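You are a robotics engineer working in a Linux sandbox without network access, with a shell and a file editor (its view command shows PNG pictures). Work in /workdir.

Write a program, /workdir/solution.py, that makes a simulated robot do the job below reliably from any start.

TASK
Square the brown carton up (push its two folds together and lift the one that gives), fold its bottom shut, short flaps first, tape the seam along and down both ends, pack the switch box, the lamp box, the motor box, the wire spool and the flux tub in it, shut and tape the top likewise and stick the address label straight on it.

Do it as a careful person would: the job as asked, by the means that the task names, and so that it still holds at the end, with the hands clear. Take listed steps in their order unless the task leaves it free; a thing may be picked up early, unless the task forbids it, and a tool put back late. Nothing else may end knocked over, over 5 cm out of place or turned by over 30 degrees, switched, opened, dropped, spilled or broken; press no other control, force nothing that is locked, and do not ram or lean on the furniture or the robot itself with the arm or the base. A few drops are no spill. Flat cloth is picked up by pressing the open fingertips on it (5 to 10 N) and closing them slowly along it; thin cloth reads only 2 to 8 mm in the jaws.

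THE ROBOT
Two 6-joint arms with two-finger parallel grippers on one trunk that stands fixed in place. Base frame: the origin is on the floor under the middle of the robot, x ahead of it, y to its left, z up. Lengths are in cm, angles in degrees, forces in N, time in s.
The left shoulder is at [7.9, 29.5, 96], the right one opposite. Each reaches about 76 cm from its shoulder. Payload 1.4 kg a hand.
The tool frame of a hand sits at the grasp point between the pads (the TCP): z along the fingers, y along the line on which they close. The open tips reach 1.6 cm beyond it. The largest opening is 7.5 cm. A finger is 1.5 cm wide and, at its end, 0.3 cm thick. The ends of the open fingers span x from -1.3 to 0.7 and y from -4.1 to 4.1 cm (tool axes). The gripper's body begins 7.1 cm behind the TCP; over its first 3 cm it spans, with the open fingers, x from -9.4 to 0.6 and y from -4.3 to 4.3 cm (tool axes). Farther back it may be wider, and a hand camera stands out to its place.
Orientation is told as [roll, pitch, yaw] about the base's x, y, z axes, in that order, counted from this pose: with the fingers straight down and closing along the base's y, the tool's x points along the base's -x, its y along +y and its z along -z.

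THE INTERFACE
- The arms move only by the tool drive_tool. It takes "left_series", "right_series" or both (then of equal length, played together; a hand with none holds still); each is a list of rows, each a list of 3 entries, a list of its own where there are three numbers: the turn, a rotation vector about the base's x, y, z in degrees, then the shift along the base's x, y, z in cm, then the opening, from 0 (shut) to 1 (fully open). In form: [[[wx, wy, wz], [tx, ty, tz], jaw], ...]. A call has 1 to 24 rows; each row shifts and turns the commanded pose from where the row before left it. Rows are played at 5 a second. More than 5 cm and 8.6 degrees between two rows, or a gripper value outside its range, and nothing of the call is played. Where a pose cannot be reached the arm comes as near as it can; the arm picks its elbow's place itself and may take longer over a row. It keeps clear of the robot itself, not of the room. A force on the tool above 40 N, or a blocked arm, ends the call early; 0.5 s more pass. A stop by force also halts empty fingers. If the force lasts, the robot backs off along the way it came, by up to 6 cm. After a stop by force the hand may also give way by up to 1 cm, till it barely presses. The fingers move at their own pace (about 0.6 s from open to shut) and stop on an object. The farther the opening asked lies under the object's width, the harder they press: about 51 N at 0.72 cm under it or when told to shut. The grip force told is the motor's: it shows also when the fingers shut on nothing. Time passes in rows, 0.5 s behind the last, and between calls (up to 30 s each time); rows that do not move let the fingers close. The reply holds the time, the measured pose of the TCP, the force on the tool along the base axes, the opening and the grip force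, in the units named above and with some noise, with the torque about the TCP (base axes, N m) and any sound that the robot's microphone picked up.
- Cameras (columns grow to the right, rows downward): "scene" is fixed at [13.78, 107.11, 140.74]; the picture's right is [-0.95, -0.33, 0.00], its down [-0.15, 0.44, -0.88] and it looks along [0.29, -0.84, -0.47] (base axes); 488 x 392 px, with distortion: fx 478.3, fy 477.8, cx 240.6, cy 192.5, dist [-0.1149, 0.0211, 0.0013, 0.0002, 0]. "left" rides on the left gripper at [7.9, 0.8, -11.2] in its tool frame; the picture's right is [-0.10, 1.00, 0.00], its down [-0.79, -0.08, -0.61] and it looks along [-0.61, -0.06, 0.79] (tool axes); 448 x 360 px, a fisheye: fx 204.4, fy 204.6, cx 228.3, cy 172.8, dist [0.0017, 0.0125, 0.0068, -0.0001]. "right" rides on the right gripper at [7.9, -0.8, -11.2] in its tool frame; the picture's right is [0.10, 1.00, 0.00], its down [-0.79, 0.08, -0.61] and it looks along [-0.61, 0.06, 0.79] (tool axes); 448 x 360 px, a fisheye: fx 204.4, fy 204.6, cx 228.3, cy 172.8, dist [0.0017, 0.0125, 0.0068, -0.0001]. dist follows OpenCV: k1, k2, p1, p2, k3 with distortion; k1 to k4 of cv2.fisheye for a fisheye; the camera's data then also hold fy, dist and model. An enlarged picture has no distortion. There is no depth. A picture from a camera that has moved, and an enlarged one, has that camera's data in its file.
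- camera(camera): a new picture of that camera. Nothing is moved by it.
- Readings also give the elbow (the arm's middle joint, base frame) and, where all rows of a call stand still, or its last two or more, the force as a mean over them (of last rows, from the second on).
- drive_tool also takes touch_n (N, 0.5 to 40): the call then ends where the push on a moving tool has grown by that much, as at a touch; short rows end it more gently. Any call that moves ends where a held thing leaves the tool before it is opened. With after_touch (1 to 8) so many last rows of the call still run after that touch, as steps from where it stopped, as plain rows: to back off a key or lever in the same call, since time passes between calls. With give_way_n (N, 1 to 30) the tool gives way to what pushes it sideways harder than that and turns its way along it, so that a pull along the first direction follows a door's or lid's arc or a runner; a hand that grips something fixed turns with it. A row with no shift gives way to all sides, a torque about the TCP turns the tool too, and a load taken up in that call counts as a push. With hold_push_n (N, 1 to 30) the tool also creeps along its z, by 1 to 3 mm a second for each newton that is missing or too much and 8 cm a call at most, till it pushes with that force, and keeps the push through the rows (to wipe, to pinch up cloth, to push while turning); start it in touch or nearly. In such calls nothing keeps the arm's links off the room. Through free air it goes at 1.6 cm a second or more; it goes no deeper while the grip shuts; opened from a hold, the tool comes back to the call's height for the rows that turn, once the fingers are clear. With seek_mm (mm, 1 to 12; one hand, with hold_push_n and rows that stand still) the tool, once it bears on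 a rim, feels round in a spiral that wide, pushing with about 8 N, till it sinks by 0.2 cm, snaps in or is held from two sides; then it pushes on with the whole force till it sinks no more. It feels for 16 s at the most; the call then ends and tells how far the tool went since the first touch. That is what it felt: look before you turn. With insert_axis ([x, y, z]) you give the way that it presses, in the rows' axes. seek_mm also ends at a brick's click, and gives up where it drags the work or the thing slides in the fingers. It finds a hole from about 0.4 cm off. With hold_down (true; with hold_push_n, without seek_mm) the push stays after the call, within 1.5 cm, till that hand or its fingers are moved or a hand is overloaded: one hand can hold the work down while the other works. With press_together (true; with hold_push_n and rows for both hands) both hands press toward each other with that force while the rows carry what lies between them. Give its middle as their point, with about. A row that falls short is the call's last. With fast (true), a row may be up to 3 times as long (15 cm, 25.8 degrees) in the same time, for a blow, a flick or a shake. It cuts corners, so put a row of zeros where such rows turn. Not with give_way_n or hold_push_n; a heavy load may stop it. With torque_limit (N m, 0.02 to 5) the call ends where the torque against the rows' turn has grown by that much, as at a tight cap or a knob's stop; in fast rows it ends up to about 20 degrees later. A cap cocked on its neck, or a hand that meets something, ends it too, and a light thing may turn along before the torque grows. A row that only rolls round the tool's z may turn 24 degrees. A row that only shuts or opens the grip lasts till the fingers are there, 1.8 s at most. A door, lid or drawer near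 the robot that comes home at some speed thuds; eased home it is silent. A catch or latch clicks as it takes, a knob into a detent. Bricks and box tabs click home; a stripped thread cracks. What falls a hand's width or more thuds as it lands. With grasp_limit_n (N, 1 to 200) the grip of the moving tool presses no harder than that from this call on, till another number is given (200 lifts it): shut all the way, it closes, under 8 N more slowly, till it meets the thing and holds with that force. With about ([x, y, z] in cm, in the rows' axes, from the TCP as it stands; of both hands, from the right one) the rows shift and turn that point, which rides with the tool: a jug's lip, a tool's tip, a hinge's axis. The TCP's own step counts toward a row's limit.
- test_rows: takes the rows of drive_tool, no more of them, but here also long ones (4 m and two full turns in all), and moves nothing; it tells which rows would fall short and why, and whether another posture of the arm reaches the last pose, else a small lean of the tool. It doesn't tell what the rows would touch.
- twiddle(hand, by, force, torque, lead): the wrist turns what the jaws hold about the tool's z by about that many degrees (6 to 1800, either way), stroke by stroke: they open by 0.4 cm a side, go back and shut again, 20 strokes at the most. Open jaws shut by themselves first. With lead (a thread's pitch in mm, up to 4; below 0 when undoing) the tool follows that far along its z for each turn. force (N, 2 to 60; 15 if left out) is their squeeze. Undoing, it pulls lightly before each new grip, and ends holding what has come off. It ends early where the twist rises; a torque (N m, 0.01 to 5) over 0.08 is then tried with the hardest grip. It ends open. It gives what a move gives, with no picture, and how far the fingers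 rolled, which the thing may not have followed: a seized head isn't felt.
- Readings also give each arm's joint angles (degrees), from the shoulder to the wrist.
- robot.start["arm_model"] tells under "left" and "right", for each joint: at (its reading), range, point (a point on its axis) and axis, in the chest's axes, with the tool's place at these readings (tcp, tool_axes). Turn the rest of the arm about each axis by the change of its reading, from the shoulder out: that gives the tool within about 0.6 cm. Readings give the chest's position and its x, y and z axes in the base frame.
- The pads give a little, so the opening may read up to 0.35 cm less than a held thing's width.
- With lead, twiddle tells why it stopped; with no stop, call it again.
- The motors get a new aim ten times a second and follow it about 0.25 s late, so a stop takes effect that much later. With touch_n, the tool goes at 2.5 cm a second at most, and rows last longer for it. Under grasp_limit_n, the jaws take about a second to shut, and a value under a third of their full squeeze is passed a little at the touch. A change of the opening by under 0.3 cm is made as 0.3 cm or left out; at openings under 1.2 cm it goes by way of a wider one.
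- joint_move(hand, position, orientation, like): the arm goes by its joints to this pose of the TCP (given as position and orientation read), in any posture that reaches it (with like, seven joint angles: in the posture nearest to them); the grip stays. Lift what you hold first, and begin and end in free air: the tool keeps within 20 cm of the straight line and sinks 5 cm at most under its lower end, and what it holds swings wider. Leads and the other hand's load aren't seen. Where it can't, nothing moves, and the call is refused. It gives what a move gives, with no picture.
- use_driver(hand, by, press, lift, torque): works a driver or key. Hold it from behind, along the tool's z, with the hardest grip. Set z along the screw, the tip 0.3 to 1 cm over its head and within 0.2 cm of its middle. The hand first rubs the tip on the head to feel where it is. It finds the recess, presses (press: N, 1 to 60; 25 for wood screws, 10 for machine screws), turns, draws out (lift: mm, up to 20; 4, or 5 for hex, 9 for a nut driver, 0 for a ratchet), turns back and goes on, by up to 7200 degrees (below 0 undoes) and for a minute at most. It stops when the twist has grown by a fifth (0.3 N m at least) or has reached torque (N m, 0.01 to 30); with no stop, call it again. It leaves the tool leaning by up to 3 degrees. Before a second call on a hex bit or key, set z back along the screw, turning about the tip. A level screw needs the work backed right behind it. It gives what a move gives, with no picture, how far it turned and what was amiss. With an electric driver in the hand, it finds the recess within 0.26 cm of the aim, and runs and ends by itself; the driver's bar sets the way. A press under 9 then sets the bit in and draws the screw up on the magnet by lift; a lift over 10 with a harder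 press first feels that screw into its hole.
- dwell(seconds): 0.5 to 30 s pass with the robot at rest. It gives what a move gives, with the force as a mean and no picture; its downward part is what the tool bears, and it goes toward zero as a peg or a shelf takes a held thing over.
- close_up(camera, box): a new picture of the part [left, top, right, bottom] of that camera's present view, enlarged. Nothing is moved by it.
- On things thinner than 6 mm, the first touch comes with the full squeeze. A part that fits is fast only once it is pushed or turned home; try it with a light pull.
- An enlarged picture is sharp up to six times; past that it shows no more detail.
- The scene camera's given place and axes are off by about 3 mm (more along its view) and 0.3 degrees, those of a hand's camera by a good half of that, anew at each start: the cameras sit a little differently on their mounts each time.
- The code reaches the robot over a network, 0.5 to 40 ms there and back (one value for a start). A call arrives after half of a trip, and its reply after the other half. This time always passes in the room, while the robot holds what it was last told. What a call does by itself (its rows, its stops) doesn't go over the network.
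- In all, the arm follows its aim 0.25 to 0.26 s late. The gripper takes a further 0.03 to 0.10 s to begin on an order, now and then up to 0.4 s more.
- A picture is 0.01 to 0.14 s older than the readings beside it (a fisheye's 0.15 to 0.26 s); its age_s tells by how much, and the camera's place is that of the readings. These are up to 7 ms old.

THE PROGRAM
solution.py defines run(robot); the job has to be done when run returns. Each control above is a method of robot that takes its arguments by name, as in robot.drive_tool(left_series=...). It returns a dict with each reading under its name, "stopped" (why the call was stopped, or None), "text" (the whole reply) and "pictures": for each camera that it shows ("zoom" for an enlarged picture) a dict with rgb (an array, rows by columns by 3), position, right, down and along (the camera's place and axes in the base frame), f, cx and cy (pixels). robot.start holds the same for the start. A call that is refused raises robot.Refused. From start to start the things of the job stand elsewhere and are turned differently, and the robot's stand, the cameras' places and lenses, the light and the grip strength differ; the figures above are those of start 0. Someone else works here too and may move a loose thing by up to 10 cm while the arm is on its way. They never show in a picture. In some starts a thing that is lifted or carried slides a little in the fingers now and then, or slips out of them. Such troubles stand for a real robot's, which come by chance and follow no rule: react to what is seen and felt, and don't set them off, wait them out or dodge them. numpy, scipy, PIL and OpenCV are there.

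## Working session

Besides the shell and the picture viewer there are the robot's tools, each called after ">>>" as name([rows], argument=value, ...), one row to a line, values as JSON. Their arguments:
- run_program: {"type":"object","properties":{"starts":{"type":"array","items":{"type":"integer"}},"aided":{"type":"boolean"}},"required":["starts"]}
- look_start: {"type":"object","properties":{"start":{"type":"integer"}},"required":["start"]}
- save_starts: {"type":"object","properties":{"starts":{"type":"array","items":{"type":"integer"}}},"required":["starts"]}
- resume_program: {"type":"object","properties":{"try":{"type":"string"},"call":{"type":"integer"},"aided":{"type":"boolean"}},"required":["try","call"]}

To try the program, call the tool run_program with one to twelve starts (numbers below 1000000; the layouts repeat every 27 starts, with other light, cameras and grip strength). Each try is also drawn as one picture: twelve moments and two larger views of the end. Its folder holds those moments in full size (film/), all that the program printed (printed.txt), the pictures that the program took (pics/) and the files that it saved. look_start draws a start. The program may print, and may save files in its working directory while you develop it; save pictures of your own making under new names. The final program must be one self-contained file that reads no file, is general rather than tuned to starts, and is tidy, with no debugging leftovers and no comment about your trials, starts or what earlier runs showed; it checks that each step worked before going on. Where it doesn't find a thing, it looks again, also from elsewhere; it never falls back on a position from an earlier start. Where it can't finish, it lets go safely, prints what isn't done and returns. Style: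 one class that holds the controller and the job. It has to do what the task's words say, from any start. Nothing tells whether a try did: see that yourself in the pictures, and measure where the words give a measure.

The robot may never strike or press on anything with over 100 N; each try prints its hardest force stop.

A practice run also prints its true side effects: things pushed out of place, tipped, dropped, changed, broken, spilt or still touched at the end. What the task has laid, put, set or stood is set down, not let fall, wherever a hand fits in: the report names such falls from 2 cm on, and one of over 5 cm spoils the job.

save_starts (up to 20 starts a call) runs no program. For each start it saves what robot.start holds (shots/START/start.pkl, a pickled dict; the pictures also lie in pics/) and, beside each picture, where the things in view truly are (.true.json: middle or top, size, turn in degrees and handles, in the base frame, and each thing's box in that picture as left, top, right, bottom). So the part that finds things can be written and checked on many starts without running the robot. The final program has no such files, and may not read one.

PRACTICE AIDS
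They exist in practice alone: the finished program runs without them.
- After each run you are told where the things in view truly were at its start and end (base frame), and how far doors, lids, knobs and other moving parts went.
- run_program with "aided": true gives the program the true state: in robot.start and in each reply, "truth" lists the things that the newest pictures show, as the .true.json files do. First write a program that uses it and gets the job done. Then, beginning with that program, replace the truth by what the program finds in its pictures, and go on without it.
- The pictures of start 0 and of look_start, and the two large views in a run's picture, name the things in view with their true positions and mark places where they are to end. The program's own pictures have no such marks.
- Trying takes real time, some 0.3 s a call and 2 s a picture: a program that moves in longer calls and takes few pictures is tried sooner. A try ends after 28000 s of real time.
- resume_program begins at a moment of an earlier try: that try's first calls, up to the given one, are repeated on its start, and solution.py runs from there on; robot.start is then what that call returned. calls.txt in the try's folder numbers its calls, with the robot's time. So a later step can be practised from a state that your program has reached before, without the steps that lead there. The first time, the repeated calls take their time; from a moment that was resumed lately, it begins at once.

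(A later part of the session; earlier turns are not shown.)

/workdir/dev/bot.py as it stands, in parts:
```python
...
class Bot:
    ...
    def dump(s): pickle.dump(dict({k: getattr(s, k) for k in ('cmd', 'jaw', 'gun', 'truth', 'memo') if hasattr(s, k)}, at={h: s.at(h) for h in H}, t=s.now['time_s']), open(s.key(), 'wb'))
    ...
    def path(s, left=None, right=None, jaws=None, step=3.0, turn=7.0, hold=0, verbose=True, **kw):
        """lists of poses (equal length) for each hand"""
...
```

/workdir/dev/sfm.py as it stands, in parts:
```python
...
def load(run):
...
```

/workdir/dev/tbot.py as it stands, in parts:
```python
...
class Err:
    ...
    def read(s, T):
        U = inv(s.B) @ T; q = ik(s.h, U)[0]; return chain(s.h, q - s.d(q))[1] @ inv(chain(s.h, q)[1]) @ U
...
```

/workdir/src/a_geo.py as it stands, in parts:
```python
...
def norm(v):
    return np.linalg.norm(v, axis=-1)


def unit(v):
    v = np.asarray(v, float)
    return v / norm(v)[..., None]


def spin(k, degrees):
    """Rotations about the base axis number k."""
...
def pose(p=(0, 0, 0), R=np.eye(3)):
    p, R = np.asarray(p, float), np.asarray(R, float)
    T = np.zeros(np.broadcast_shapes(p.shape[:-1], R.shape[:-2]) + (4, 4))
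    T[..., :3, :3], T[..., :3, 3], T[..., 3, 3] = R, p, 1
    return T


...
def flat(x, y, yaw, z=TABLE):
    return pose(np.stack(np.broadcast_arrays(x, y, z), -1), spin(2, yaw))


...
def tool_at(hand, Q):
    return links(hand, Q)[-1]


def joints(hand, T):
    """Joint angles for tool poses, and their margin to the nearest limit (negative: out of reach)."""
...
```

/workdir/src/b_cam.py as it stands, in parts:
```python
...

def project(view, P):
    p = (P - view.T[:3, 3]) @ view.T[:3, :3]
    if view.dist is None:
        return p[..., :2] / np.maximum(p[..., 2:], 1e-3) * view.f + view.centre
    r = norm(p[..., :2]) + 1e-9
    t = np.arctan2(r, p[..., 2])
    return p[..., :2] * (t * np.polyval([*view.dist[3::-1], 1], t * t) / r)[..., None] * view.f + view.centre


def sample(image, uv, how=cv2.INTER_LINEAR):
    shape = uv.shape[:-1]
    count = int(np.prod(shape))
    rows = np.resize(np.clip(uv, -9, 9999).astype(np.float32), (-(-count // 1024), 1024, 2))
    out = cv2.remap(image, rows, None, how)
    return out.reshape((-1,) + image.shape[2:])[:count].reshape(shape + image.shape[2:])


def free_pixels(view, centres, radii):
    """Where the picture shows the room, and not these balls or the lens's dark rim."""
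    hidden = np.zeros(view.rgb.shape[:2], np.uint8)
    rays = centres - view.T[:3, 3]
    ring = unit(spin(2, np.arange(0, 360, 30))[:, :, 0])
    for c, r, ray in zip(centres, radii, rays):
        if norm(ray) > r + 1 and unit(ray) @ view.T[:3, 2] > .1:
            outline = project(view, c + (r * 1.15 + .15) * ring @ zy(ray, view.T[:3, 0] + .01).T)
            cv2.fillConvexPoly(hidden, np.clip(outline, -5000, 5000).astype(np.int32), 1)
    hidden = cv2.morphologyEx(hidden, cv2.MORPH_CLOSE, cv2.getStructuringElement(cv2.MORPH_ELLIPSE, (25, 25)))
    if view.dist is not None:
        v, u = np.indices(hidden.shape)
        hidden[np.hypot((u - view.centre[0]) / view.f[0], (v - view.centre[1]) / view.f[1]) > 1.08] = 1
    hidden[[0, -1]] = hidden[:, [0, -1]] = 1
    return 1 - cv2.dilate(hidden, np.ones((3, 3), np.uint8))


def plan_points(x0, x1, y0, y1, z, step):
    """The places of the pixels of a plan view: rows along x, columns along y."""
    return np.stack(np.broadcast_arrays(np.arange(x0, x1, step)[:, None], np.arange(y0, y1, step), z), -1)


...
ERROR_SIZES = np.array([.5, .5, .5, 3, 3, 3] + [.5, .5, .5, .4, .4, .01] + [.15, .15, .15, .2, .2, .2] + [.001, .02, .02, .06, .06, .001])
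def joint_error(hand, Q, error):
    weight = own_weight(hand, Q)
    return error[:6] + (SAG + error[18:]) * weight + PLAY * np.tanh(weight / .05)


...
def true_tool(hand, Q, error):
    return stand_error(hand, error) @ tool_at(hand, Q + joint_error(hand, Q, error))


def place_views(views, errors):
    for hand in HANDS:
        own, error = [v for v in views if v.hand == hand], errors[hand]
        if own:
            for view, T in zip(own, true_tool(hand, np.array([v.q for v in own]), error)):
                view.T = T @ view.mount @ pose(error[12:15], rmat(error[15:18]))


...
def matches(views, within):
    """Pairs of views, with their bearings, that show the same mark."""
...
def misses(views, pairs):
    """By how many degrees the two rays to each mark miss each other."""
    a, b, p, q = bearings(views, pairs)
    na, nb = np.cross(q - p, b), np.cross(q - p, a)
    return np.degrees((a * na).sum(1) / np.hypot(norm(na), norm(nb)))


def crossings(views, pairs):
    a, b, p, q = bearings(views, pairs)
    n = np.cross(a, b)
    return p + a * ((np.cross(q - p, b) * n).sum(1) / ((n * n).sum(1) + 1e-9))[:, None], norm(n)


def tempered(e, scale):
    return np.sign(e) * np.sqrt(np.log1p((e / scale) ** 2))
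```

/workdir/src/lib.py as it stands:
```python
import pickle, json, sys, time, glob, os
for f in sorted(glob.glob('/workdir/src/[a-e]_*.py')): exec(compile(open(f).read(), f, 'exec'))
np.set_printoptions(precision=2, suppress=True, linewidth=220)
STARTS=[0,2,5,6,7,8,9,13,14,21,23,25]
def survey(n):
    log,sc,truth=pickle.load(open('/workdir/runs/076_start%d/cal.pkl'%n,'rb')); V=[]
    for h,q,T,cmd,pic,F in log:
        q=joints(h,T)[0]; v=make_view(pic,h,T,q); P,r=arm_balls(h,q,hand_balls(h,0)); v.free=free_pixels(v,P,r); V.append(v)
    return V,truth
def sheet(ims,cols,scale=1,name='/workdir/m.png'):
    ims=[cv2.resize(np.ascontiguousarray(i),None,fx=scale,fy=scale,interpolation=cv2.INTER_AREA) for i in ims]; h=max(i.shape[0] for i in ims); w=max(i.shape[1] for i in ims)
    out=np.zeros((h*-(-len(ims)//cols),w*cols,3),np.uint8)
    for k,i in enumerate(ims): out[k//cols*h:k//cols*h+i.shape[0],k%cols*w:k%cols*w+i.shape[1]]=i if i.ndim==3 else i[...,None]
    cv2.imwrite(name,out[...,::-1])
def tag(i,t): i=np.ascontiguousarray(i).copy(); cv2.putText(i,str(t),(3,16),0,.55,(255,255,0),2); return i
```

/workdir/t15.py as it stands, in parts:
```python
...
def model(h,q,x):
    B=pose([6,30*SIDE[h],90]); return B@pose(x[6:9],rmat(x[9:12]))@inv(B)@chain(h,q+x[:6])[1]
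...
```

View /workdir/m.png

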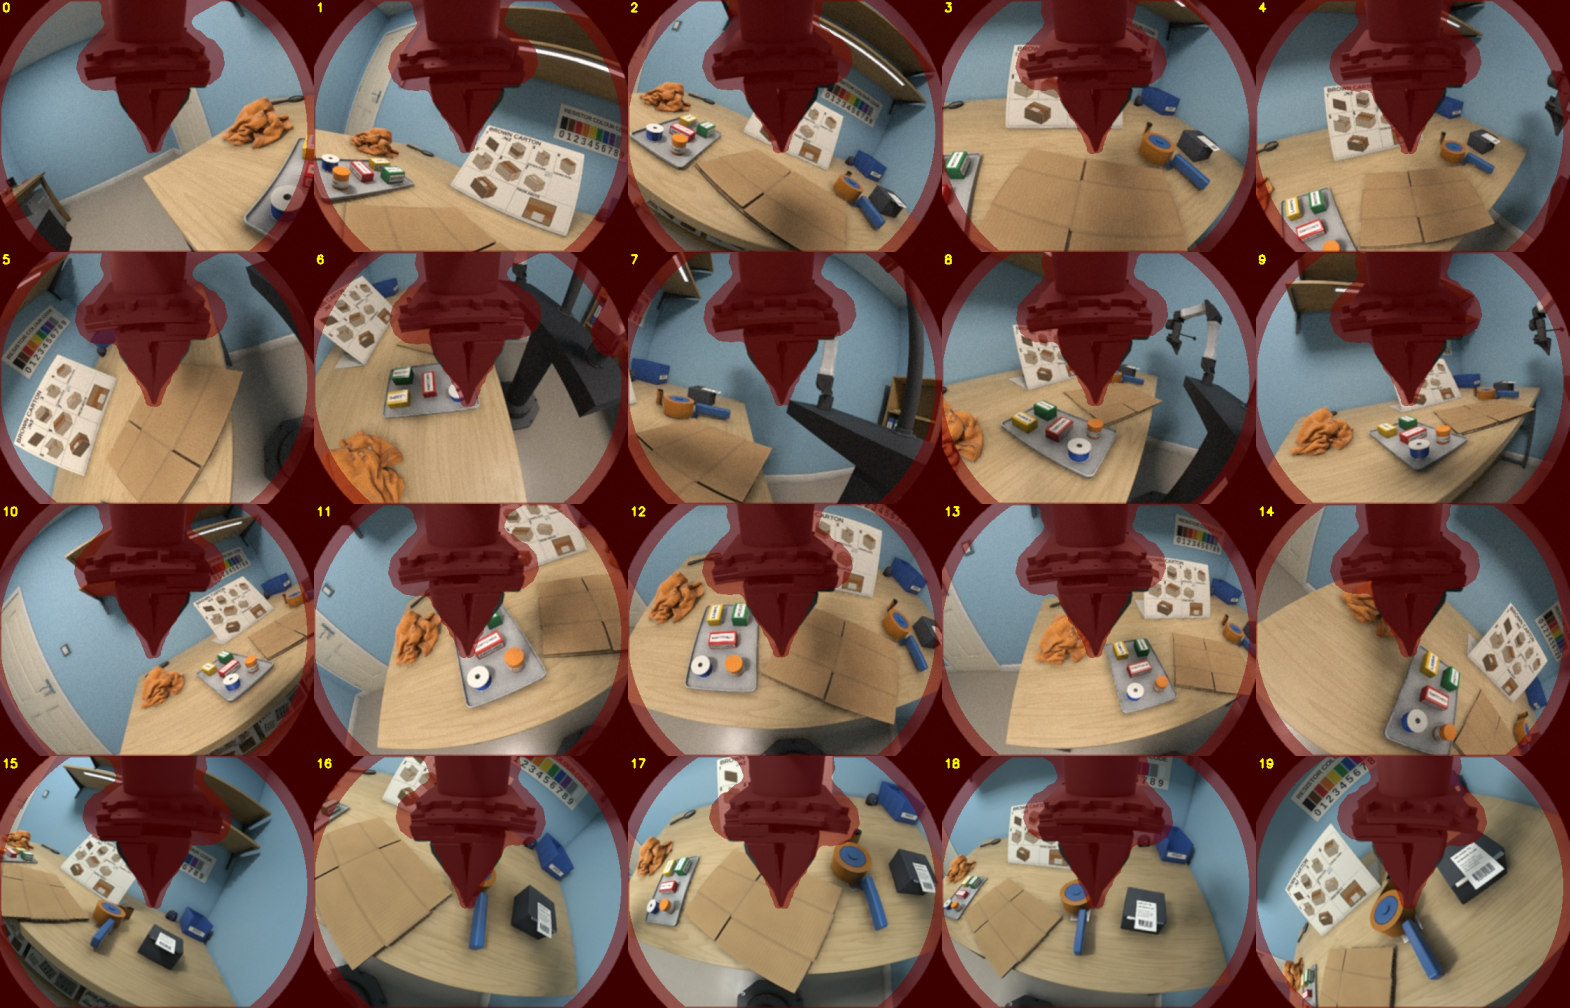

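```bash
cd /workdir; sed -i 's/return 1 - cv2.dilate(hidden, np.ones((3, 3), np.uint8))/return 1 - cv2.dilate(hidden, np.ones((3, 3), np.uint8))/; s/(r \* 1.15 + .15) \* ring/(r * 1.1 + .15 + .3 * (.5 < r < 1.3)) * ring/' src/b_cam.py; cat > t17.py <<'E'
import sys; sys.path.insert(0,'src')
from lib import *
def fit(V,M,x,scale,n=12):
    def f(x):
        place_views(V,dict(zip(HANDS,x.reshape(2,-1)*ERROR_SIZES))); return np.r_[.35*tempered(misses(V,M),scale),x]
    x=least_squares(f,x,max_nfev=n).x; f(x); return x
for n in map(int,sys.argv[1:]):
    V,truth=survey(n); t=time.time(); M=matches(V,12); t1=time.time(); x=np.zeros(48)
    for s in (1.5,.4): x=fit(V,M,x,s,8)
    M=matches(V,9); M=M[np.abs(misses(V,M))<1]; x=fit(V,M,x,.15)
    pickle.dump((M,x),open('runs/076_start%d/M.pkl'%n,'wb'))
    e=np.abs(misses(V,M)); P,par=crossings(V,M); good=(e<.25)&(par>.3)
    L=flat(*truth['address label']['centre'][:2],truth['address label']['yaw'],81.5); p=app(inv(L),P); k=good&(np.abs(p)<[3,4.5,2]).all(1)
    print(n,len(M),np.percentile(e,[50,75]),'label z',k.sum(),np.median(p[k,2]).round(2),'t %.0f %.0f'%(t1-t,time.time()-t1)); print(x.reshape(2,-1)*ERROR_SIZES,flush=True)
E
export OMP_NUM_THREADS=1 OPENBLAS_NUM_THREADS=1; python3 t17.py 0 2 5 6 7 8 > o1 & python3 t17.py 9 13 14 21 23 25 > o2; wait; cat o1 o2
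```

```text
0 4014 [0.12 0.24] label z 33 -0.43 t 13 20
[[ 0.74  0.04  0.44 -0.79  1.83 -0.32 -0.8  -0.1   0.18 -0.02 -0.11 -0.    0.02  0.14 -0.31 -0.06 -0.08 -0.08 -0.    0.    0.01  0.02  0.01 -0.  ]
 [-0.1  -0.32  0.41  3.61  0.15 -2.26  0.8   0.1  -0.18 -0.1   0.11 -0.   -0.02  0.11 -0.24 -0.03  0.09  0.07 -0.   -0.    0.01  0.07 -0.    0.  ]]
2 3974 [0.14 0.28] label z 72 -0.54 t 12 17
[[-0.58  0.36 -0.13  2.86 -0.06  1.68  0.99  0.19 -0.24  0.13 -0.09  0.   -0.03  0.06 -0.08 -0.08 -0.06 -0.05 -0.   -0.   -0.    0.03  0.02  0.  ]
 [ 0.45 -0.05 -0.12 -3.54 -1.11  0.92 -0.99 -0.19  0.24  0.04  0.09  0.    0.01 -0.08 -0.02  0.02  0.01  0.01 -0.    0.01 -0.   -0.04  0.    0.  ]]
5 3067 [0.11 0.23] label z 61 -0.21 t 12 18
[[ 0.18  0.14  0.49  1.68 -0.67  0.93 -0.12  0.02  0.05  0.06  0.01 -0.    0.1   0.02 -0.01 -0.07  0.18  0.09  0.    0.01  0.01  0.02 -0.   -0.  ]
 [ 0.05  0.29 -0.15  4.02  1.81  0.9   0.12 -0.02 -0.05 -0.09 -0.01  0.    0.09  0.07 -0.11  0.04  0.17  0.1  -0.    0.    0.    0.06 -0.01  0.  ]]
6 5433 [0.11 0.22] label z 60 -0.74 t 13 15
[[-0.11 -0.23  0.31 -4.21 -1.7  -2.19 -0.35  0.28  0.01  0.27  0.01  0.   -0.12 -0.14 -0.2  -0.04  0.1   0.15  0.    0.01  0.   -0.02  0.01  0.  ]
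 [-0.48 -0.13  0.29 -2.52 -1.35  0.11  0.35 -0.28 -0.01 -0.28 -0.01 -0.   -0.06  0.05 -0.04 -0.03  0.04  0.06 -0.   -0.   -0.   -0.01  0.01  0.  ]]
7 4788 [0.1  0.21] label z 81 -0.58 t 12 17
[[-0.1  -0.04  0.46 -1.5  -1.56 -1.71  0.23 -0.16 -0.01  0.1   0.08  0.    0.14  0.12  0.16 -0.08  0.04 -0.02  0.   -0.   -0.   -0.03  0.01  0.  ]
 [ 0.14 -0.19  0.55 -1.54  1.89 -0.65 -0.23  0.16  0.01 -0.1  -0.08  0.    0.06  0.09 -0.04  0.03 -0.01 -0.04  0.   -0.    0.    0.01 -0.    0.  ]]
8 3262 [0.12 0.24] label z 146 -0.22 t 13 14
[[-0.03 -0.01  0.04  2.11 -0.98 -0.97 -0.32  0.06 -0.02  0.12  0.05  0.    0.02  0.05 -0.19 -0.17 -0.03 -0.03 -0.    0.    0.    0.02  0.    0.  ]
 [-0.36  0.16  0.09  3.95 -0.74  1.22  0.32 -0.06  0.02 -0.11 -0.05 -0.   -0.18 -0.02 -0.14  0.12 -0.08  0.03  0.    0.02  0.01  0.04  0.    0.  ]]
9 3021 [0.12 0.24] label z 95 -0.7 t 14 18
[[ 0.54 -0.18  0.84 -6.04  0.02 -0.13 -0.33  0.1   0.1   0.08 -0.1  -0.    0.12 -0.05  0.13 -0.19  0.13  0.04 -0.   -0.   -0.   -0.04  0.01  0.  ]
 [ 0.19  0.08 -0.09 -1.89  2.28  4.19  0.33 -0.1  -0.1  -0.15  0.1   0.    0.18  0.15  0.16 -0.29  0.12  0.03 -0.   -0.01 -0.   -0.01  0.01  0.  ]]
13 2702 [0.13 0.28] label z 112 -0.52 t 16 18
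[[-0.03  0.09  0.28  2.96 -1.19  0.77  0.37  0.11 -0.04 -0.01 -0.08  0.    0.09  0.05 -0.34  0.01  0.03 -0.03  0.    0.    0.    0.01  0.02  0.  ]
 [ 0.35  0.1   0.26  1.09  1.75  1.32 -0.37 -0.11  0.04  0.03  0.08  0.   -0.1  -0.02  0.11  0.02  0.07  0.11  0.   -0.    0.    0.01 -0.    0.  ]]
14 6009 [0.09 0.19] label z 192 -0.43 t 13 18
[[-0.68 -0.11  0.49  2.31 -0.47  0.84  0.59  0.06 -0.12  0.07  0.03  0.    0.08 -0.03  0.04  0.08 -0.13 -0.15 -0.   -0.01  0.01  0.07 -0.01 -0.  ]
 [-0.06 -0.03  0.52 -1.06 -1.27 -2.31 -0.59 -0.06  0.12  0.01 -0.03 -0.   -0.   -0.1   0.13  0.04 -0.06 -0.06  0.   -0.   -0.   -0.03  0.    0.  ]]
21 4395 [0.11 0.23] label z 95 -0.86 t 12 16
[[-0.61  0.04  0.61  1.61 -1.18 -3.14  0.76 -0.12 -0.23  0.27 -0.14  0.   -0.12  0.04 -0.22  0.1   0.01  0.09  0.   -0.    0.01  0.05  0.    0.  ]
 [ 0.19  0.07  0.49 -2.8  -0.85 -3.85 -0.76  0.12  0.23 -0.12  0.14  0.    0.05  0.06  0.11 -0.09  0.13  0.05 -0.   -0.    0.01 -0.01  0.    0.  ]]
23 3703 [0.12 0.25] label z 80 -0.77 t 11 15
[[-0.1  -0.02  0.04  0.27  0.61 -0.24  0.42 -0.2  -0.17  0.11  0.12  0.    0.   -0.04  0.13 -0.06  0.03  0.02 -0.   -0.   -0.   -0.02  0.01 -0.  ]
 [ 0.34  0.07  0.39 -2.35  0.6   0.61 -0.42  0.2   0.17  0.01 -0.12  0.    0.05  0.01 -0.08 -0.09  0.17  0.11  0.    0.   -0.   -0.01  0.01  0.  ]]
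25 3461 [0.12 0.26] label z 219 -0.65 t 11 15
[[-0.26 -0.28  0.59 -0.03 -0.24  0.72  0.27  0.15 -0.09  0.09  0.31  0.    0.09  0.02  0.37  0.02  0.11  0.05  0.   -0.01  0.   -0.01  0.    0.  ]
 [ 0.01  0.22  0.57 -1.77 -1.69 -0.56 -0.27 -0.15  0.09 -0.03 -0.31  0.    0.18 -0.06 -0.23 -0.08  0.04 -0.06  0.    0.    0.   -0.03  0.01  0.  ]]
```

```bash
cd /workdir; cat > t18.py <<'E'
import sys; sys.path.insert(0,'src')
from lib import *
def blob(v,p,rad,lo,hi):
    res=.08; P=plan_points(p[0]-rad,p[0]+rad,p[1]-rad,p[1]+rad,p[2],res); uv=project(v,P); o=sample(v.rgb,uv); fr=sample(v.free,uv,0)
    g=o.min(2).astype(float)*fr; m=(g>.62*np.percentile(g,97)).astype(np.uint8)
    for k in cv2.findContours(m,cv2.RETR_EXTERNAL,cv2.CHAIN_APPROX_NONE)[0]:
        (u,w),(a,b),_=cv2.minAreaRect(k); a,b=sorted((a*res,b*res))
        if np.all((lo<np.array([a,b]))&(np.array([a,b])<hi)) and cv2.erode(fr,np.ones((9,9),np.uint8))[k[:,0,1],k[:,0,0]].all(): return P[0,0]+[w*res,u*res,0]
def anchors(V,truth):
    out=[]
    for name,z,rad,lo,hi in (('address label',81.5,9,(5.2,8.5),(6.1,9.5)),('wire spool',77.2,5.5,(4.2,4.3),(4.9,5.))):
        p=np.array(truth[name]['centre']); p[2]=z
        for i,v in enumerate(V):
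            d=v.T[:3,3]-p
            if norm(d)<45 and d[2]/norm(d)>.55:
                r=blob(v,p,rad,lo,hi)
                if r is not None and norm(r-p)<3: out.append((i,unit(app(inv(v.T),r)),p))
    return out
D={}
for n in STARTS:
    V,truth=survey(n); M,x=pickle.load(open('runs/076_start%d/M.pkl'%n,'rb')); place_views(V,dict(zip(HANDS,x.reshape(2,-1)*ERROR_SIZES)))
    A=anchors(V,truth); M=M[np.abs(misses(V,M))<.6]; M=M[np.random.default_rng(0).permutation(len(M))[:1500]]
    for v in V: v.rgb=v.free=None
    D[n]=(V,M,A,x.reshape(2,-1)*ERROR_SIZES); print(n,[a[0] for a in A])
pickle.dump(D,open('D.pkl','wb'))
E
python3 t18.py; cat > t19.py <<'E'
import sys; sys.path.insert(0,'src')
from lib import *
import lib
D=pickle.load(open('D.pkl','rb'))
def resid(n,e,g):
    V,M,A,_=D[n]; lib.UPPER,lib.FORE,lib.LINK=26.4+g[0],25.22+g[1],7.41+g[2]; lib.SAG=np.array([0,.045+g[3],g[4],.3+g[5],.3+g[6],0]); lib.PLAY=np.array([0,0,0,.09+g[7],.1+g[8],0])
    E={h:e[k]+np.r_[g[9:15],g[15],g[16]*SIDE[h],g[17],0,0,0,g[18],g[19]*SIDE[h],g[20],np.zeros(9)] for k,h in enumerate(HANDS)}
    place_views(V,E)
    return misses(V,M),np.degrees(np.array([unit(app(inv(V[i].T),p))-b for i,b,p in A]))
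GS=np.array([.3,.3,.3,.05,.1,.1,.1,.1,.1]+[.5]*6+[.5]*3+[.2]*3)
def run(sizes,label):
    N=len(STARTS); x=np.zeros((N,48)); g=np.zeros(len(GS))
    for k,n in enumerate(STARTS): x[k]=(np.clip(D[n][3]/sizes,-2,2)*(sizes>.05)).ravel()
    def f(n,x,g): m,a=resid(n,x.reshape(2,-1)*sizes,g*GS); return np.r_[.45*tempered(m,.2),1.5*tempered(a.ravel(),.3),x]
    for it in range(9):
        Hg=np.eye(len(g)); bg=-g.copy(); keep=[]
        for k,n in enumerate(STARTS):
            r=f(n,x[k],g); Jx=np.array([(f(n,x[k]+d*1e-3,g)-r)/1e-3 for d in np.eye(48)]).T; Jg=np.array([(f(n,x[k],g+d*1e-3)-r)/1e-3 for d in np.eye(len(g))]).T
            Hi=np.linalg.inv(Jx.T@Jx); B=Jx.T@Jg; Hg+=Jg.T@Jg-B.T@Hi@B; bg+=-Jg.T@r+B.T@Hi@Jx.T@r; keep.append((Hi,B,Jx.T@r))
        dg=np.linalg.solve(Hg,bg); g+=dg*.8
        for k,(Hi,B,b) in enumerate(keep): x[k]-=Hi@(b+B@dg)*.8
    R=[resid(n,x[k].reshape(2,-1)*sizes,g*GS) for k,n in enumerate(STARTS)]; E=(x.reshape(-1,24)*sizes)
    print(label,'cost',round(sum((f(n,x[k],g)**2).sum() for k,n in enumerate(STARTS))),'miss',np.median(np.abs(np.concatenate([r[0] for r in R]))).round(3),'anchor',np.median(norm(np.vstack([r[1] for r in R]))).round(3))
    print(' g',g*GS); print(' sd',E.std(0),flush=True); pickle.dump((E,g*GS),open('E_%s.pkl'%label,'wb'))
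if sys.argv[1]=='a': run(np.array([1,1,1,3,3,3]+[.5,.5,.5,.4,.4,.001]+[.15]*3+[.2]*3+[.001,.02,.02,.06,.06,.001]),'base')
else: run(np.array([1,1,1,3,3,3]+[.001]*6+[.15]*3+[.2]*3+[.001,.02,.02,.06,.06,.001]),'nobase')
E
export OMP_NUM_THREADS=1 OPENBLAS_NUM_THREADS=1; python3 t19.py a > o1 & python3 t19.py b > o2; wait; cat o1 o2
```

```text
0 []
2 [27]
5 [21]
6 [26, 27]
7 []
8 [15, 26, 27]
9 []
13 [27]
14 [26]
21 [27]
23 []
25 [27]Traceback (most recent call last):
  File "/workdir/t19.py", line 25, in <module>
    if sys.argv[1]=='a': run(np.array([1,1,1,3,3,3]+[.5,.5,.5,.4,.4,.001]+[.15]*3+[.2]*3+[.001,.02,.02,.06,.06,.001]),'base')
                         ~~~^^^^^^^^^^^^^^^^^^^^^^^^^^^^^^^^^^^^^^^^^^^^^^^^^^^^^^^^^^^^^^^^^^^^^^^^^^^^^^^^^^^^^^^^^^^^^^^^^
  File "/workdir/t19.py", line 23, in run
    print(label,'cost',round(sum((f(n,x[k],g)**2).sum() for k,n in enumerate(STARTS))),'miss',np.median(np.abs(np.concatenate([r[0] for r in R]))).round(3),'anchor',np.median(norm(np.vstack([r[1] for r in R]))).round(3))
                                                                                                                                                                                    ~~~~~~~~~^^^^^^^^^^^^^^^^^^^
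    return _nx.concatenate(arrs, 0, dtype=dtype, casting=casting)
           ~~~~~~~~~~~~~~~^^^^^^^^^^^^^^^^^^^^^^^^^^^^^^^^^^^^^^^
ValueError: all the input array dimensions except for the concatenation axis must match exactly, but along dimension 1, the array at index 0 has size 0 and the array at index 1 has size 3
Traceback (most recent call last):
  File "/workdir/t19.py", line 26, in <module>
    else: run(np.array([1,1,1,3,3,3]+[.001]*6+[.15]*3+[.2]*3+[.001,.02,.02,.06,.06,.001]),'nobase')
          ~~~^^^^^^^^^^^^^^^^^^^^^^^^^^^^^^^^^^^^^^^^^^^^^^^^^^^^^^^^^^^^^^^^^^^^^^^^^^^^^^^^^^^^^^
  File "/workdir/t19.py", line 23, in run
    print(label,'cost',round(sum((f(n,x[k],g)**2).sum() for k,n in enumerate(STARTS))),'miss',np.median(np.abs(np.concatenate([r[0] for r in R]))).round(3),'anchor',np.median(norm(np.vstack([r[1] for r in R]))).round(3))
                                                                                                                                                                                    ~~~~~~~~~^^^^^^^^^^^^^^^^^^^
ValueError: all the input array dimensions except for the concatenation axis must match exactly, but along dimension 1, the array at index 0 has size 0 and the array at index 1 has size 3
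```

```bash
cd /workdir; cat > src/c_fit.py <<'E'


# ---------------------------------------------------------------- fitting outlines to pictures

def slopes(rgb):
    tone = cv2.GaussianBlur(np.log(rgb.astype(np.float32) + 14), (0, 0), .7)
    light = tone.mean(2, keepdims=True)
    tone = light + 2.5 * (tone - light)
    return cv2.Sobel(tone, -1, 1, 0, scale=1 / 8), cv2.Sobel(tone, -1, 0, 1, scale=1 / 8)


def edge_field(gu, gv, free, faint):
    """For each pixel the strength and the doubled angle of the edge through it; strong edges count little more than clear ones."""
    uu, vv, uv = (gu * gu).mean(2), (gv * gv).mean(2), (gu * gv).mean(2)
    return np.dstack([vv - uu, -2 * uv]) * (free / (cv2.GaussianBlur(uu + vv, (0, 0), 1.5) + faint ** 2))[..., None].astype(np.float32)


def edges(view, blur):
    fields = view.__dict__.setdefault('fields', {})
    if 0 not in fields:
        fields[0] = edge_field(*slopes(view.rgb), view.free, .016)
    if blur not in fields:
        fields[blur] = cv2.GaussianBlur(fields[0], (0, 0), blur) * np.hypot(1, blur / 1.2)
    return fields[blur]


def plan_view(views, box, z, step=.2):
    """What the views together show in a level plane: things at that height come out sharp."""
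    P = plan_points(*box, z, step)
    total, gu, gv, colour = 1e-4, 0, 0, 0
    for view in views:
        ray = view.T[:3, 3] - P
        far, uv = norm(ray), project(view, P)
        free = cv2.erode(sample(view.free, uv, cv2.INTER_NEAREST), np.ones((5, 5), np.uint8))
        weight = (free * (far < 65) * (ray[..., 2] / far) ** 2 * (30 / far) ** 2).astype(np.float32)[..., None]
        rgb = sample(view.rgb, uv)
        u, v = slopes(rgb)
        total, gu, gv, colour = total + weight, gu + weight * u, gv + weight * v, colour + weight * rgb
    free = (total[..., 0] > .02).astype(np.uint8)
    return SimpleNamespace(dist='plan', corner=P[0, 0], step=step, rgb=colour / total, free=free,
                           fields={0: edge_field(gu / total, gv / total, free, .012)})


def line(a, b, n):
    """Points along an edge, each with a second one a little further on."""
    a, b = np.asarray(a, float), np.asarray(b, float)
    P = a[..., None, :] + (b - a)[..., None, :] * ((np.arange(n) + .5) / n)[:, None]
    return np.concatenate([P, P + .1 * unit(b - a)[..., None, :]], -1)


def outline(corners, every=1.0, closed=True):
    corners = np.asarray(corners, float)
    ends = list(zip(corners, np.roll(corners, -1, 0)))[:None if closed else -1]
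    return np.vstack([line(a, b, max(1, round(norm(b - a) / every))) for a, b in ends])


def oblong(x0, x1, y0, y1, z, every=1.0):
    return outline([(x0, y0, z), (x1, y0, z), (x1, y1, z), (x0, y1, z)], every)


def circle(x, y, z, radius, n=24):
    R = spin(2, np.arange(n) * 360 / n)
    P = R[:, :, 0] * radius + [x, y, z]
    return np.hstack([P, P + .1 * R[:, :, 1]])


def carried(T, lines):
    return np.concatenate([app(T, lines[..., :3]), app(T, lines[..., 3:])], -1)


def in_sight(view, P, boxes):
    """Which points the view shows, with these boxes in the way."""
    seen = sample(view.free, project(view, P), cv2.INTER_NEAREST) > 0
    if isinstance(view.dist, str):
        return seen
    for T, half in boxes:
        p, eye = app(inv(T), P), app(inv(T), view.T[:3, 3])
        half = np.maximum(half - .12, .02)
        with np.errstate(all='ignore'):
            ends = np.stack([(-half - p) / (eye - p), (half - p) / (eye - p)])
        enter, leave = ends.min(0).max(-1), ends.max(0).min(-1)
        seen &= (enter > leave) | (leave < .004) | (enter > 1)
    return seen


def agreement(view, lines, blur):
    """How well each point of these outlines lies on a like edge of the view; blur is in cm."""
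    uv = project(view, lines[..., :3])
    d = unit(project(view, lines[..., 3:]) - uv + 1e-9)
    pixel = view.step if isinstance(view.dist, str) else norm(lines.reshape(-1, 6)[::7, :3].mean(0) - view.T[:3, 3]) / view.f[0]
    field = sample(edges(view, round(2 * blur / pixel) / 2), uv)
    return field[..., 0] * (d[..., 0] ** 2 - d[..., 1] ** 2) + field[..., 1] * 2 * d[..., 0] * d[..., 1]


def rating(views, model, guesses, blur, seen=None):
    out = []
    for part in np.array_split(guesses, -(-len(guesses) // 2000)):
        lines = model(part)
        if seen is None:
            out.append(np.mean([agreement(v, lines, blur).mean(-1) for v in views], 0))
        else:
            total = sum(agreement(v, lines[:, s], blur).sum(-1) for v, s in zip(views, seen) if s.any())
            out.append(np.zeros(len(part)) + total / (sum(s.sum() for s in seen) + 5))
    return np.concatenate(out)


def fit(views, model, guess, doubt, solids=None, blurs=(.8, .5, .3, .15, 0, 0), pull=.01, tries=300):
    """The numbers near guess with which model's outlines lie best on the views' edges, and how well they do."""
    rng = np.random.default_rng(0)
    guess, doubt = np.asarray(guess, float), np.asarray(doubt, float)
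    best, spread = guess, np.diag(doubt)
    for blur in blurs:
        P = model(best[None])[0, :, :3]
        seen = [in_sight(v, P, solids(best) if solids else []) for v in views]
        guesses = np.vstack([best, best + rng.normal(size=(tries, len(best))) @ spread])
        score = rating(views, model, guesses, blur, seen)
        order = np.argsort(pull * (((guesses - guess) / (doubt + 1e-9)) ** 2).sum(1) - score)
        best, off = guesses[order[0]], guesses[order[:tries // 20]] - guesses[order[0]]
        spread = np.linalg.cholesky(off.T @ off / len(off) + np.diag(doubt / 40 + 1e-9) ** 2).T
    return best, score[order[0]]
E
python3 - <<'E'
s=open('/workdir/src/b_cam.py').read()
s=s.replace("""def project(view, P):
""","""def project(view, P):
    if isinstance(view.dist, str):
        return ((P - view.corner) / view.step)[..., 1::-1]
""")
open('/workdir/src/b_cam.py','w').write(s)
E
cat > t18.py <<'E'
import sys; sys.path.insert(0,'src')
from lib import *
TOP={'address label':(oblong(-2.8,2.8,-4.5,4.5,0,.5),81.5),'wire spool':(circle(0,0,0,2.3,40),77.2),'switch box':(oblong(-3.5,3.5,-1.8,1.8,0,.5),76.8)}
def anchors(V,truth):
    out=[]
    for name in ('address label','wire spool'):
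        L,z=TOP[name]; p=np.array(truth[name]['centre']); p[2]=z; yaw=truth[name]['yaw']
        for i,v in enumerate(V):
            d=v.T[:3,3]-p; m=lambda g: carried(flat(g[:,0],g[:,1],g[:,2],z),L)
            if norm(d)<42 and d[2]/norm(d)>.5 and in_sight(v,m(np.array([[*p[:2],yaw]]))[0,:,:3],[]).mean()>.9:
                g,s=fit([v],m,[*p[:2],yaw],[.8,.8,1],tries=200)
                if s>.8: out.append((i,unit(app(inv(v.T),[g[0],g[1],z])),p)); print('  ',name[:4],i,(g[:2]-p[:2]).round(1),round(s,2),end='')
    return out
D={}
for n in STARTS:
    V,truth=survey(n); M,x=pickle.load(open('runs/076_start%d/M.pkl'%n,'rb')); place_views(V,dict(zip(HANDS,x.reshape(2,-1)*ERROR_SIZES)))
    A=anchors(V,truth); M=M[np.abs(misses(V,M))<.6]; M=M[np.random.default_rng(0).permutation(len(M))[:1500]]
    for v in V: v.rgb=v.free=v.fields=None
    D[n]=(V,M,A,x.reshape(2,-1)*ERROR_SIZES); print('\n',n,len(A))
pickle.dump(D,open('D.pkl','wb'))
E
export OMP_NUM_THREADS=1 OPENBLAS_NUM_THREADS=1; python3 t18.py | cut -c1-400 | head -6;  python3 t19.py a > o1 & python3 t19.py b > o2; wait; cat o1 o2
```

```text
   addr 26 [-1.3  0.2] 1.25   addr 28 [-1.3 -0.4] 1.22   addr 29 [-1.3 -0.3] 1.34   wire 8 [-1.1  0.4] 1.38   wire 10 [-1.5  0.2] 1.11   wire 11 [-1.1 -0.3] 1.44   wire 12 [-1.1 -0.5] 1.32   wire 13 [-1.1  0.1] 1.46   wire 14 [-1.   0.2] 1.41   wire 18 [-0.9 -0.9] 1.19
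 0 10
   addr 23 [0. 0.] 1.31   addr 27 [0.2 1. ] 1.44   addr 28 [0.1 0.3] 1.2   addr 29 [0.1 0.2] 1.32   wire 6 [-0.6  0.8] 1.54   wire 8 [-0.9  0.8] 1.35   wire 11 [-1.   0.1] 1.24   wire 13 [-0.9  0.7] 1.35   wire 14 [-0.9  0.6] 1.37
 2 9
   addr 21 [-1.8 -0.6] 1.63   addr 26 [-2.  -0.2] 1.46   addr 28 [-1.9 -0.6] 1.41   addr 29 [-1.9 -0.6] 1.49   wire 0 [-1.5 -0.6] 1.49   wire 6 [-1.3 -0.2] 1.47   wire 8 [-1.3 -0.2] 1.57   wire 9 [-1.6 -0.2] 1.45   wire 10 [-1.6 -0.3] 1.32   wire 11 [-1.4 -0.6] 1.45   wire 12 [-1.4 -0.7] 1.42   wire 13 [-1.4 -0.4] 1.65
 5 12
base cost 2039 miss 0.106 anchor 0.078
 g [-0.06  0.03 -0.1   0.01  0.01  0.01  0.18 -0.02 -0.02 -0.03 -0.2   0.16 -1.07 -0.82 -0.43  0.25  0.01  0.44  0.03  0.   -0.  ]
 sd [0.34 0.27 0.31 2.69 1.24 1.74 1.04 0.23 0.22 0.12 0.15 0.   0.09 0.07 0.16 0.09 0.08 0.06 0.   0.01 0.   0.03 0.01 0.  ]
nobase cost 3581 miss 0.133 anchor 0.842
 g [-0.17 -0.03 -0.22  0.    0.02 -0.03  0.16 -0.02 -0.    0.05 -0.19  0.1  -1.28 -0.95 -0.46  0.48  0.05  0.18  0.02 -0.    0.03]
 sd [0.65 0.73 0.85 2.88 1.22 1.74 0.   0.   0.   0.   0.   0.   0.08 0.08 0.17 0.12 0.08 0.05 0.   0.03 0.   0.06 0.02 0.  ]
```

```bash
cd /workdir; cat > t.py <<'E'
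import sys; sys.path.insert(0,'src')
from lib import *
import lib
E,g=pickle.load(open('E_base.pkl','rb')); E=E.reshape(-1,2,24)
lib.SAG=np.array([0,.045+g[3],g[4],.3+g[5],.3+g[6],0]); lib.PLAY=np.array([0,0,0,.09+g[7],.1+g[8],0])
for n,e in zip(STARTS,E):
    d=pickle.load(open('shots/%d/start.pkl'%n,'rb'))
    for k,h in enumerate(HANDS):
        x=e[k]+np.r_[g[9:15],g[15],g[16]*SIDE[h],g[17],0,0,0,g[18],g[19]*SIDE[h],g[20],np.zeros(9)]
        T=pose(d[h+'_position'],rpy(*d[h+'_orientation'])); q=joints(h,T)[0]; qr=np.array(d[h+'_joint angles'])[[0,1,3,4,5,6]]
        T2=pose([40,15*SIDE[h],85],DOWN)
        print(n,h[0],x[:11].round(1),'| start',(true_tool(h,q,x)-T)[:3,3].round(1),'mid',(true_tool(h,joints(h,T2)[0],x)-T2)[:3,3].round(1),'dq',(q-qr).round(1)[:4],np.round(d['arm_model'][h]['point'][0],1))
E
python3 t.py
```

```text
0 l [ 0.6 -0.1  0.4 -0.6  1.8 -0.3  0.1 -0.   0.6 -0.1 -0.2] | start [0.2 0.2 0.3] mid [0.1 0.2 0.2] dq [-0. -0. -0.  0.] [ 6.  30.  -4.1]
0 r [-0.  -0.5  0.4  3.7  0.2 -2.3  1.8  0.4  0.2 -0.1 -0. ] | start [ 0.5 -1.   0.3] mid [ 0.1 -0.5  0.3] dq [-0.  -0.  -0.1  0. ] [  6.  -30.   -4.1]
2 l [ 0.2  0.3 -0.1  2.8 -0.   1.7  1.3  0.   0.3  0.2 -0.1] | start [ 0.3 -0.6  0.4] mid [0.1 0.3 0.1] dq [-0.   0.  -0.   0.1] [ 6.  30.  -4.1]
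2 r [-0.2 -0.4  0.1 -3.6 -1.1  1.  -1.3 -0.3  0.7  0.2  0.1] | start [-0.5  1.   0.5] mid [-0.1  0.5  0.3] dq [-0.1 -0.1  0.1  0. ] [  6.  -30.   -4.1]
5 l [-0.2  0.1  0.6  1.6 -0.7  0.9  1.2  0.3  0.3  0.1 -0.1] | start [ 0.7 -0.6 -0.1] mid [ 0.2  0.5 -0.1] dq [-0.  0. -0. -0.] [ 6.  30.  -4.1]
5 r [ 0.3  0.5 -0.3  4.1  1.8  0.9  1.8  0.4  0.2  0.  -0.2] | start [ 0.9 -1.   0.1] mid [ 0.3 -0.5  0.1] dq [-0.   0.  -0.   0.1] [  6.  -30.   -4.1]
6 l [-0.2 -0.3  0.3 -4.1 -1.7 -2.2 -1.4  0.4  0.7  0.1  0.1] | start [-0.1  1.6  0.2] mid [-0.2 -0.3  0.1] dq [-0.  0.  0.  0.] [ 6.  30.  -4.1]
6 r [-0.4 -0.4  0.4 -2.4 -1.3  0.1 -0.6 -0.1  0.7 -0.2  0.1] | start [-0.1  0.6  0.3] mid [0.1 0.3 0.2] dq [-0.   0.1 -0.  -0. ] [  6.  -30.   -4.1]
7 l [-0.6 -0.1  0.4 -1.5 -1.6 -1.8 -0.1 -0.1  0.5  0.1  0.2] | start [0.3 0.2 0.1] mid [ 0.1 -0.1 -0.1] dq [-0.1 -0.1  0.1 -0. ] [ 6.  30.  -4.1]
7 r [ 0.6 -0.3  0.4 -1.4  1.9 -0.7 -0.2  0.3  0.4  0.   0.1] | start [ 0.2  0.3 -0.1] mid [ 0.1  0.2 -0.1] dq [-0.  -0.  -0.  -0.1] [  6.  -30.   -4.1]
8 l [-0.3  0.  -0.   2.1 -1.  -0.9  0.9 -0.1  0.1 -0.  -0. ] | start [ 0.1 -0.4  0.1] mid [-0.   0.2 -0. ] dq [ 0. -0. -0. -0.] [ 6.  30.  -4.1]
8 r [-0.2  0.4 -0.1  4.  -0.7  1.2  1.7 -0.2  0.3 -0.2 -0.2] | start [ 0.7 -1.4 -0.1] mid [ 0.1 -0.7  0.1] dq [-0.  0. -0.  0.] [  6.  -30.   -4.1]
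9 l [ 0.  -0.7  1.1 -6.   0.  -0.1 -1.8  0.1  0.9  0.1  0. ] | start [-0.4  1.7  0.4] mid [-0.  -0.6  0.1] dq [ 0.   0.1 -0.1  0. ] [ 6.  30.  -4.1]
9 r [ 0.8 -0.2  0.  -1.9  2.3  4.2 -0.6 -0.1  0.7 -0.1  0.2] | start [0.1 0.7 0.2] mid [0.1 0.4 0.1] dq [ 0.   0.1 -0.1  0. ] [  6.  -30.   -4.1]
13 l [-0.   0.   0.4  2.8 -1.2  0.8  1.3  0.5  0.4 -0.1 -0.2] | start [ 0.9 -0.9  0.1] mid [-0.2  0.6  0.4] dq [ 0.1  0.1 -0.   0. ] [ 6.  30.  -4.1]
13 r [ 0.4  0.1  0.2  1.1  1.8  1.3  0.6  0.2  0.5 -0.  -0.1] | start [ 0.5 -0.3  0. ] mid [ 0.1 -0.2  0.2] dq [-0.  -0.   0.1 -0.1] [  6.  -30.   -4.1]
14 l [-0.4 -0.1  0.4  2.4 -0.5  0.8  1.4  0.   0.1 -0.1 -0.1] | start [ 0.2 -0.2  0.1] mid [0.3 0.5 0. ] dq [ 0.1  0.1 -0.  -0. ] [ 6.  30.  -4.1]
14 r [-0.4 -0.2  0.6 -1.1 -1.2 -2.4 -0.  -0.   0.5 -0.  -0.1] | start [ 0.2 -0.   0.1] mid [ 0.  -0.1  0. ] dq [ 0.  0.  0. -0.] [  6.  -30.   -4.1]
21 l [-0.1 -0.1  0.6  1.7 -1.1 -3.1  1.1 -0.1  0.2  0.1 -0.2] | start [ 0.9 -0.9 -0.1] mid [0.  0.3 0.1] dq [-0.   0.1 -0.1  0.1] [ 6.  30.  -4.1]
21 r [-0.3 -0.1  0.5 -2.6 -0.8 -3.8 -0.8  0.2  0.8 -0.2  0. ] | start [-0.3  0.6  0.1] mid [-0.1  0.2  0.1] dq [-0.  -0.1  0.1 -0. ] [  6.  -30.   -4.1]
23 l [ 0.1 -0.1  0.1  0.3  0.6 -0.2  0.5 -0.4  0.4  0.   0.2] | start [ 0.3 -0.4  0.2] mid [ 0.3 -0.1 -0. ] dq [-0.1  0.1  0.  -0. ] [ 6.  30.  -4.1]
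23 r [ 0.2 -0.2  0.5 -2.3  0.6  0.7 -0.5  0.1  0.6  0.1 -0.1] | start [0.  0.7 0.1] mid [0.1 0.4 0.1] dq [ 0.1  0.1 -0.1  0.1] [  6.  -30.   -4.1]
25 l [ 0.2 -0.4  0.7 -0.1 -0.2  0.7  0.6  0.   0.5 -0.   0.3] | start [ 0.6 -0.4  0.1] mid [ 0.1 -0.   0.1] dq [ 0.  -0.  -0.   0.1] [ 6.  30.  -4.1]
25 r [-0.4 -0.1  0.7 -1.7 -1.7 -0.6 -0.4 -0.3  0.6 -0.1 -0.3] | start [-0.3  0.2  0.1] mid [-0.2 -0.   0.2] dq [-0.  -0.  -0.1 -0. ] [  6.  -30.   -4.1]
```

```bash
cd /workdir; cat > t19.py <<'E'
import sys; sys.path.insert(0,'src')
from lib import *
import lib
D=pickle.load(open('D.pkl','rb'))
def resid(n,e,g):
    V,M,A,_=D[n]; lib.SAG=np.array([0,.045+g[0],g[1],.3+g[2],.45+g[3],0]); lib.PLAY=np.array([0,g[4],g[5],.09+g[6],.1+g[7],0]); E={}
    for k,h in enumerate(HANDS):
        T=pose([40+g[8],(24+g[9])*SIDE[h],85+g[10]],rpy(0,g[11],0)); q=joints(h,T)[0]; x=e[k].copy(); x[:6]+=g[15:21]
        x[6:9]+=(T-tool_at(h,q+joint_error(h,q,x)))[:3,3]+g[12:15]*[1,SIDE[h],1]; E[h]=x
    place_views(V,E)
    return misses(V,M),np.degrees(np.array([unit(app(inv(V[i].T),p))-b for i,b,p in A]))
GS=np.array([.05,.1,.1,.1,.1,.1,.1,.1, 8,8,8,15, .1,.1,.1]+[.05]*6)
def run(sizes,label):
    N=len(STARTS); x=np.zeros((N,48)); g=np.zeros(len(GS))
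    for k,n in enumerate(STARTS): x[k]=(np.clip(D[n][3]/sizes,-2,2)*(sizes>1)).ravel()
    for it in range(12):
        sc=[5,2,1][it] if it<3 else 1
        def f(n,x,g): m,a=resid(n,x.reshape(2,-1)*sizes,g*GS); return np.r_[.45*tempered(m,.2*sc),1.5*tempered(a.ravel(),.3*sc),x]
        Hg=np.eye(len(g)); bg=-g.copy(); keep=[]
        for k,n in enumerate(STARTS):
            r=f(n,x[k],g); Jx=np.array([(f(n,x[k]+d*1e-3,g)-r)/1e-3 for d in np.eye(48)]).T; Jg=np.array([(f(n,x[k],g+d*1e-3)-r)/1e-3 for d in np.eye(len(g))]).T
            Hi=np.linalg.inv(Jx.T@Jx); B=Jx.T@Jg; Hg+=Jg.T@Jg-B.T@Hi@B; bg+=-Jg.T@r+B.T@Hi@Jx.T@r; keep.append((Hi,B,Jx.T@r))
        dg=np.linalg.solve(Hg,bg); g+=dg*.8
        for k,(Hi,B,b) in enumerate(keep): x[k]-=Hi@(b+B@dg)*.8
    R=[resid(n,x[k].reshape(2,-1)*sizes,g*GS) for k,n in enumerate(STARTS)]; E=(x.reshape(-1,24)*sizes)
    print(label,'cost',round(sum((f(n,x[k],g)**2).sum() for k,n in enumerate(STARTS))),'miss',np.median(np.abs(np.concatenate([r[0] for r in R]))).round(3),'anchor',np.median(norm(np.vstack([r[1] for r in R]))).round(3))
    print(' g',(g*GS).round(3).tolist()); print(' sd',E.std(0)); print(' mean',E.mean(0),flush=True); pickle.dump((E,g*GS),open('E_%s.pkl'%label,'wb'))
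if sys.argv[1]=='a': run(np.array([.4,.4,.4,3,1.5,2]+[.15,.15,.15,.001,.001,.001]+[.15]*3+[.2]*3+[.001,.02,.02,.06,.06,.001]),'ref')
else: run(np.array([.4,.4,.4,3,1.5,2]+[.001]*6+[.15]*3+[.2]*3+[.001,.02,.02,.06,.06,.001]),'ref0')
E
export OMP_NUM_THREADS=1 OPENBLAS_NUM_THREADS=1; python3 t19.py a > o1 & python3 t19.py b > o2; wait; cat o1 o2
```

```text
ref cost 1999 miss 0.108 anchor 0.083
 g [0.004, 0.072, -0.021, 0.116, 0.064, 0.051, -0.01, -0.032, 3.096, 4.244, -1.551, 0.891, 0.053, -0.004, 0.149, -0.0, -0.019, 0.013, -0.011, -0.01, -0.007]
 sd [0.31 0.11 0.18 2.71 1.23 1.72 0.06 0.09 0.08 0.   0.   0.   0.09 0.08 0.17 0.08 0.08 0.07 0.   0.01 0.   0.03 0.01 0.  ]
 mean [ 0.   -0.05  0.04 -0.17 -0.16 -0.16  0.01  0.01  0.01  0.   -0.    0.    0.02  0.02 -0.01 -0.03  0.04  0.02  0.   -0.    0.   -0.    0.    0.  ]
ref0 cost 2075 miss 0.112 anchor 0.133
 g [0.004, 0.055, -0.009, 0.089, 0.049, 0.067, -0.013, -0.032, -7.125, 4.895, -13.694, 0.433, 0.034, 0.004, 0.341, 0.003, -0.029, 0.017, -0.011, -0.011, -0.007]
 sd [0.3  0.12 0.21 2.65 1.24 1.73 0.   0.   0.   0.   0.   0.   0.1  0.09 0.17 0.08 0.07 0.08 0.   0.01 0.01 0.03 0.01 0.  ]
 mean [ 0.01 -0.08  0.05 -0.09 -0.16 -0.15  0.    0.    0.    0.   -0.    0.    0.02  0.02 -0.01 -0.04  0.04  0.02  0.    0.    0.   -0.    0.    0.  ]
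```

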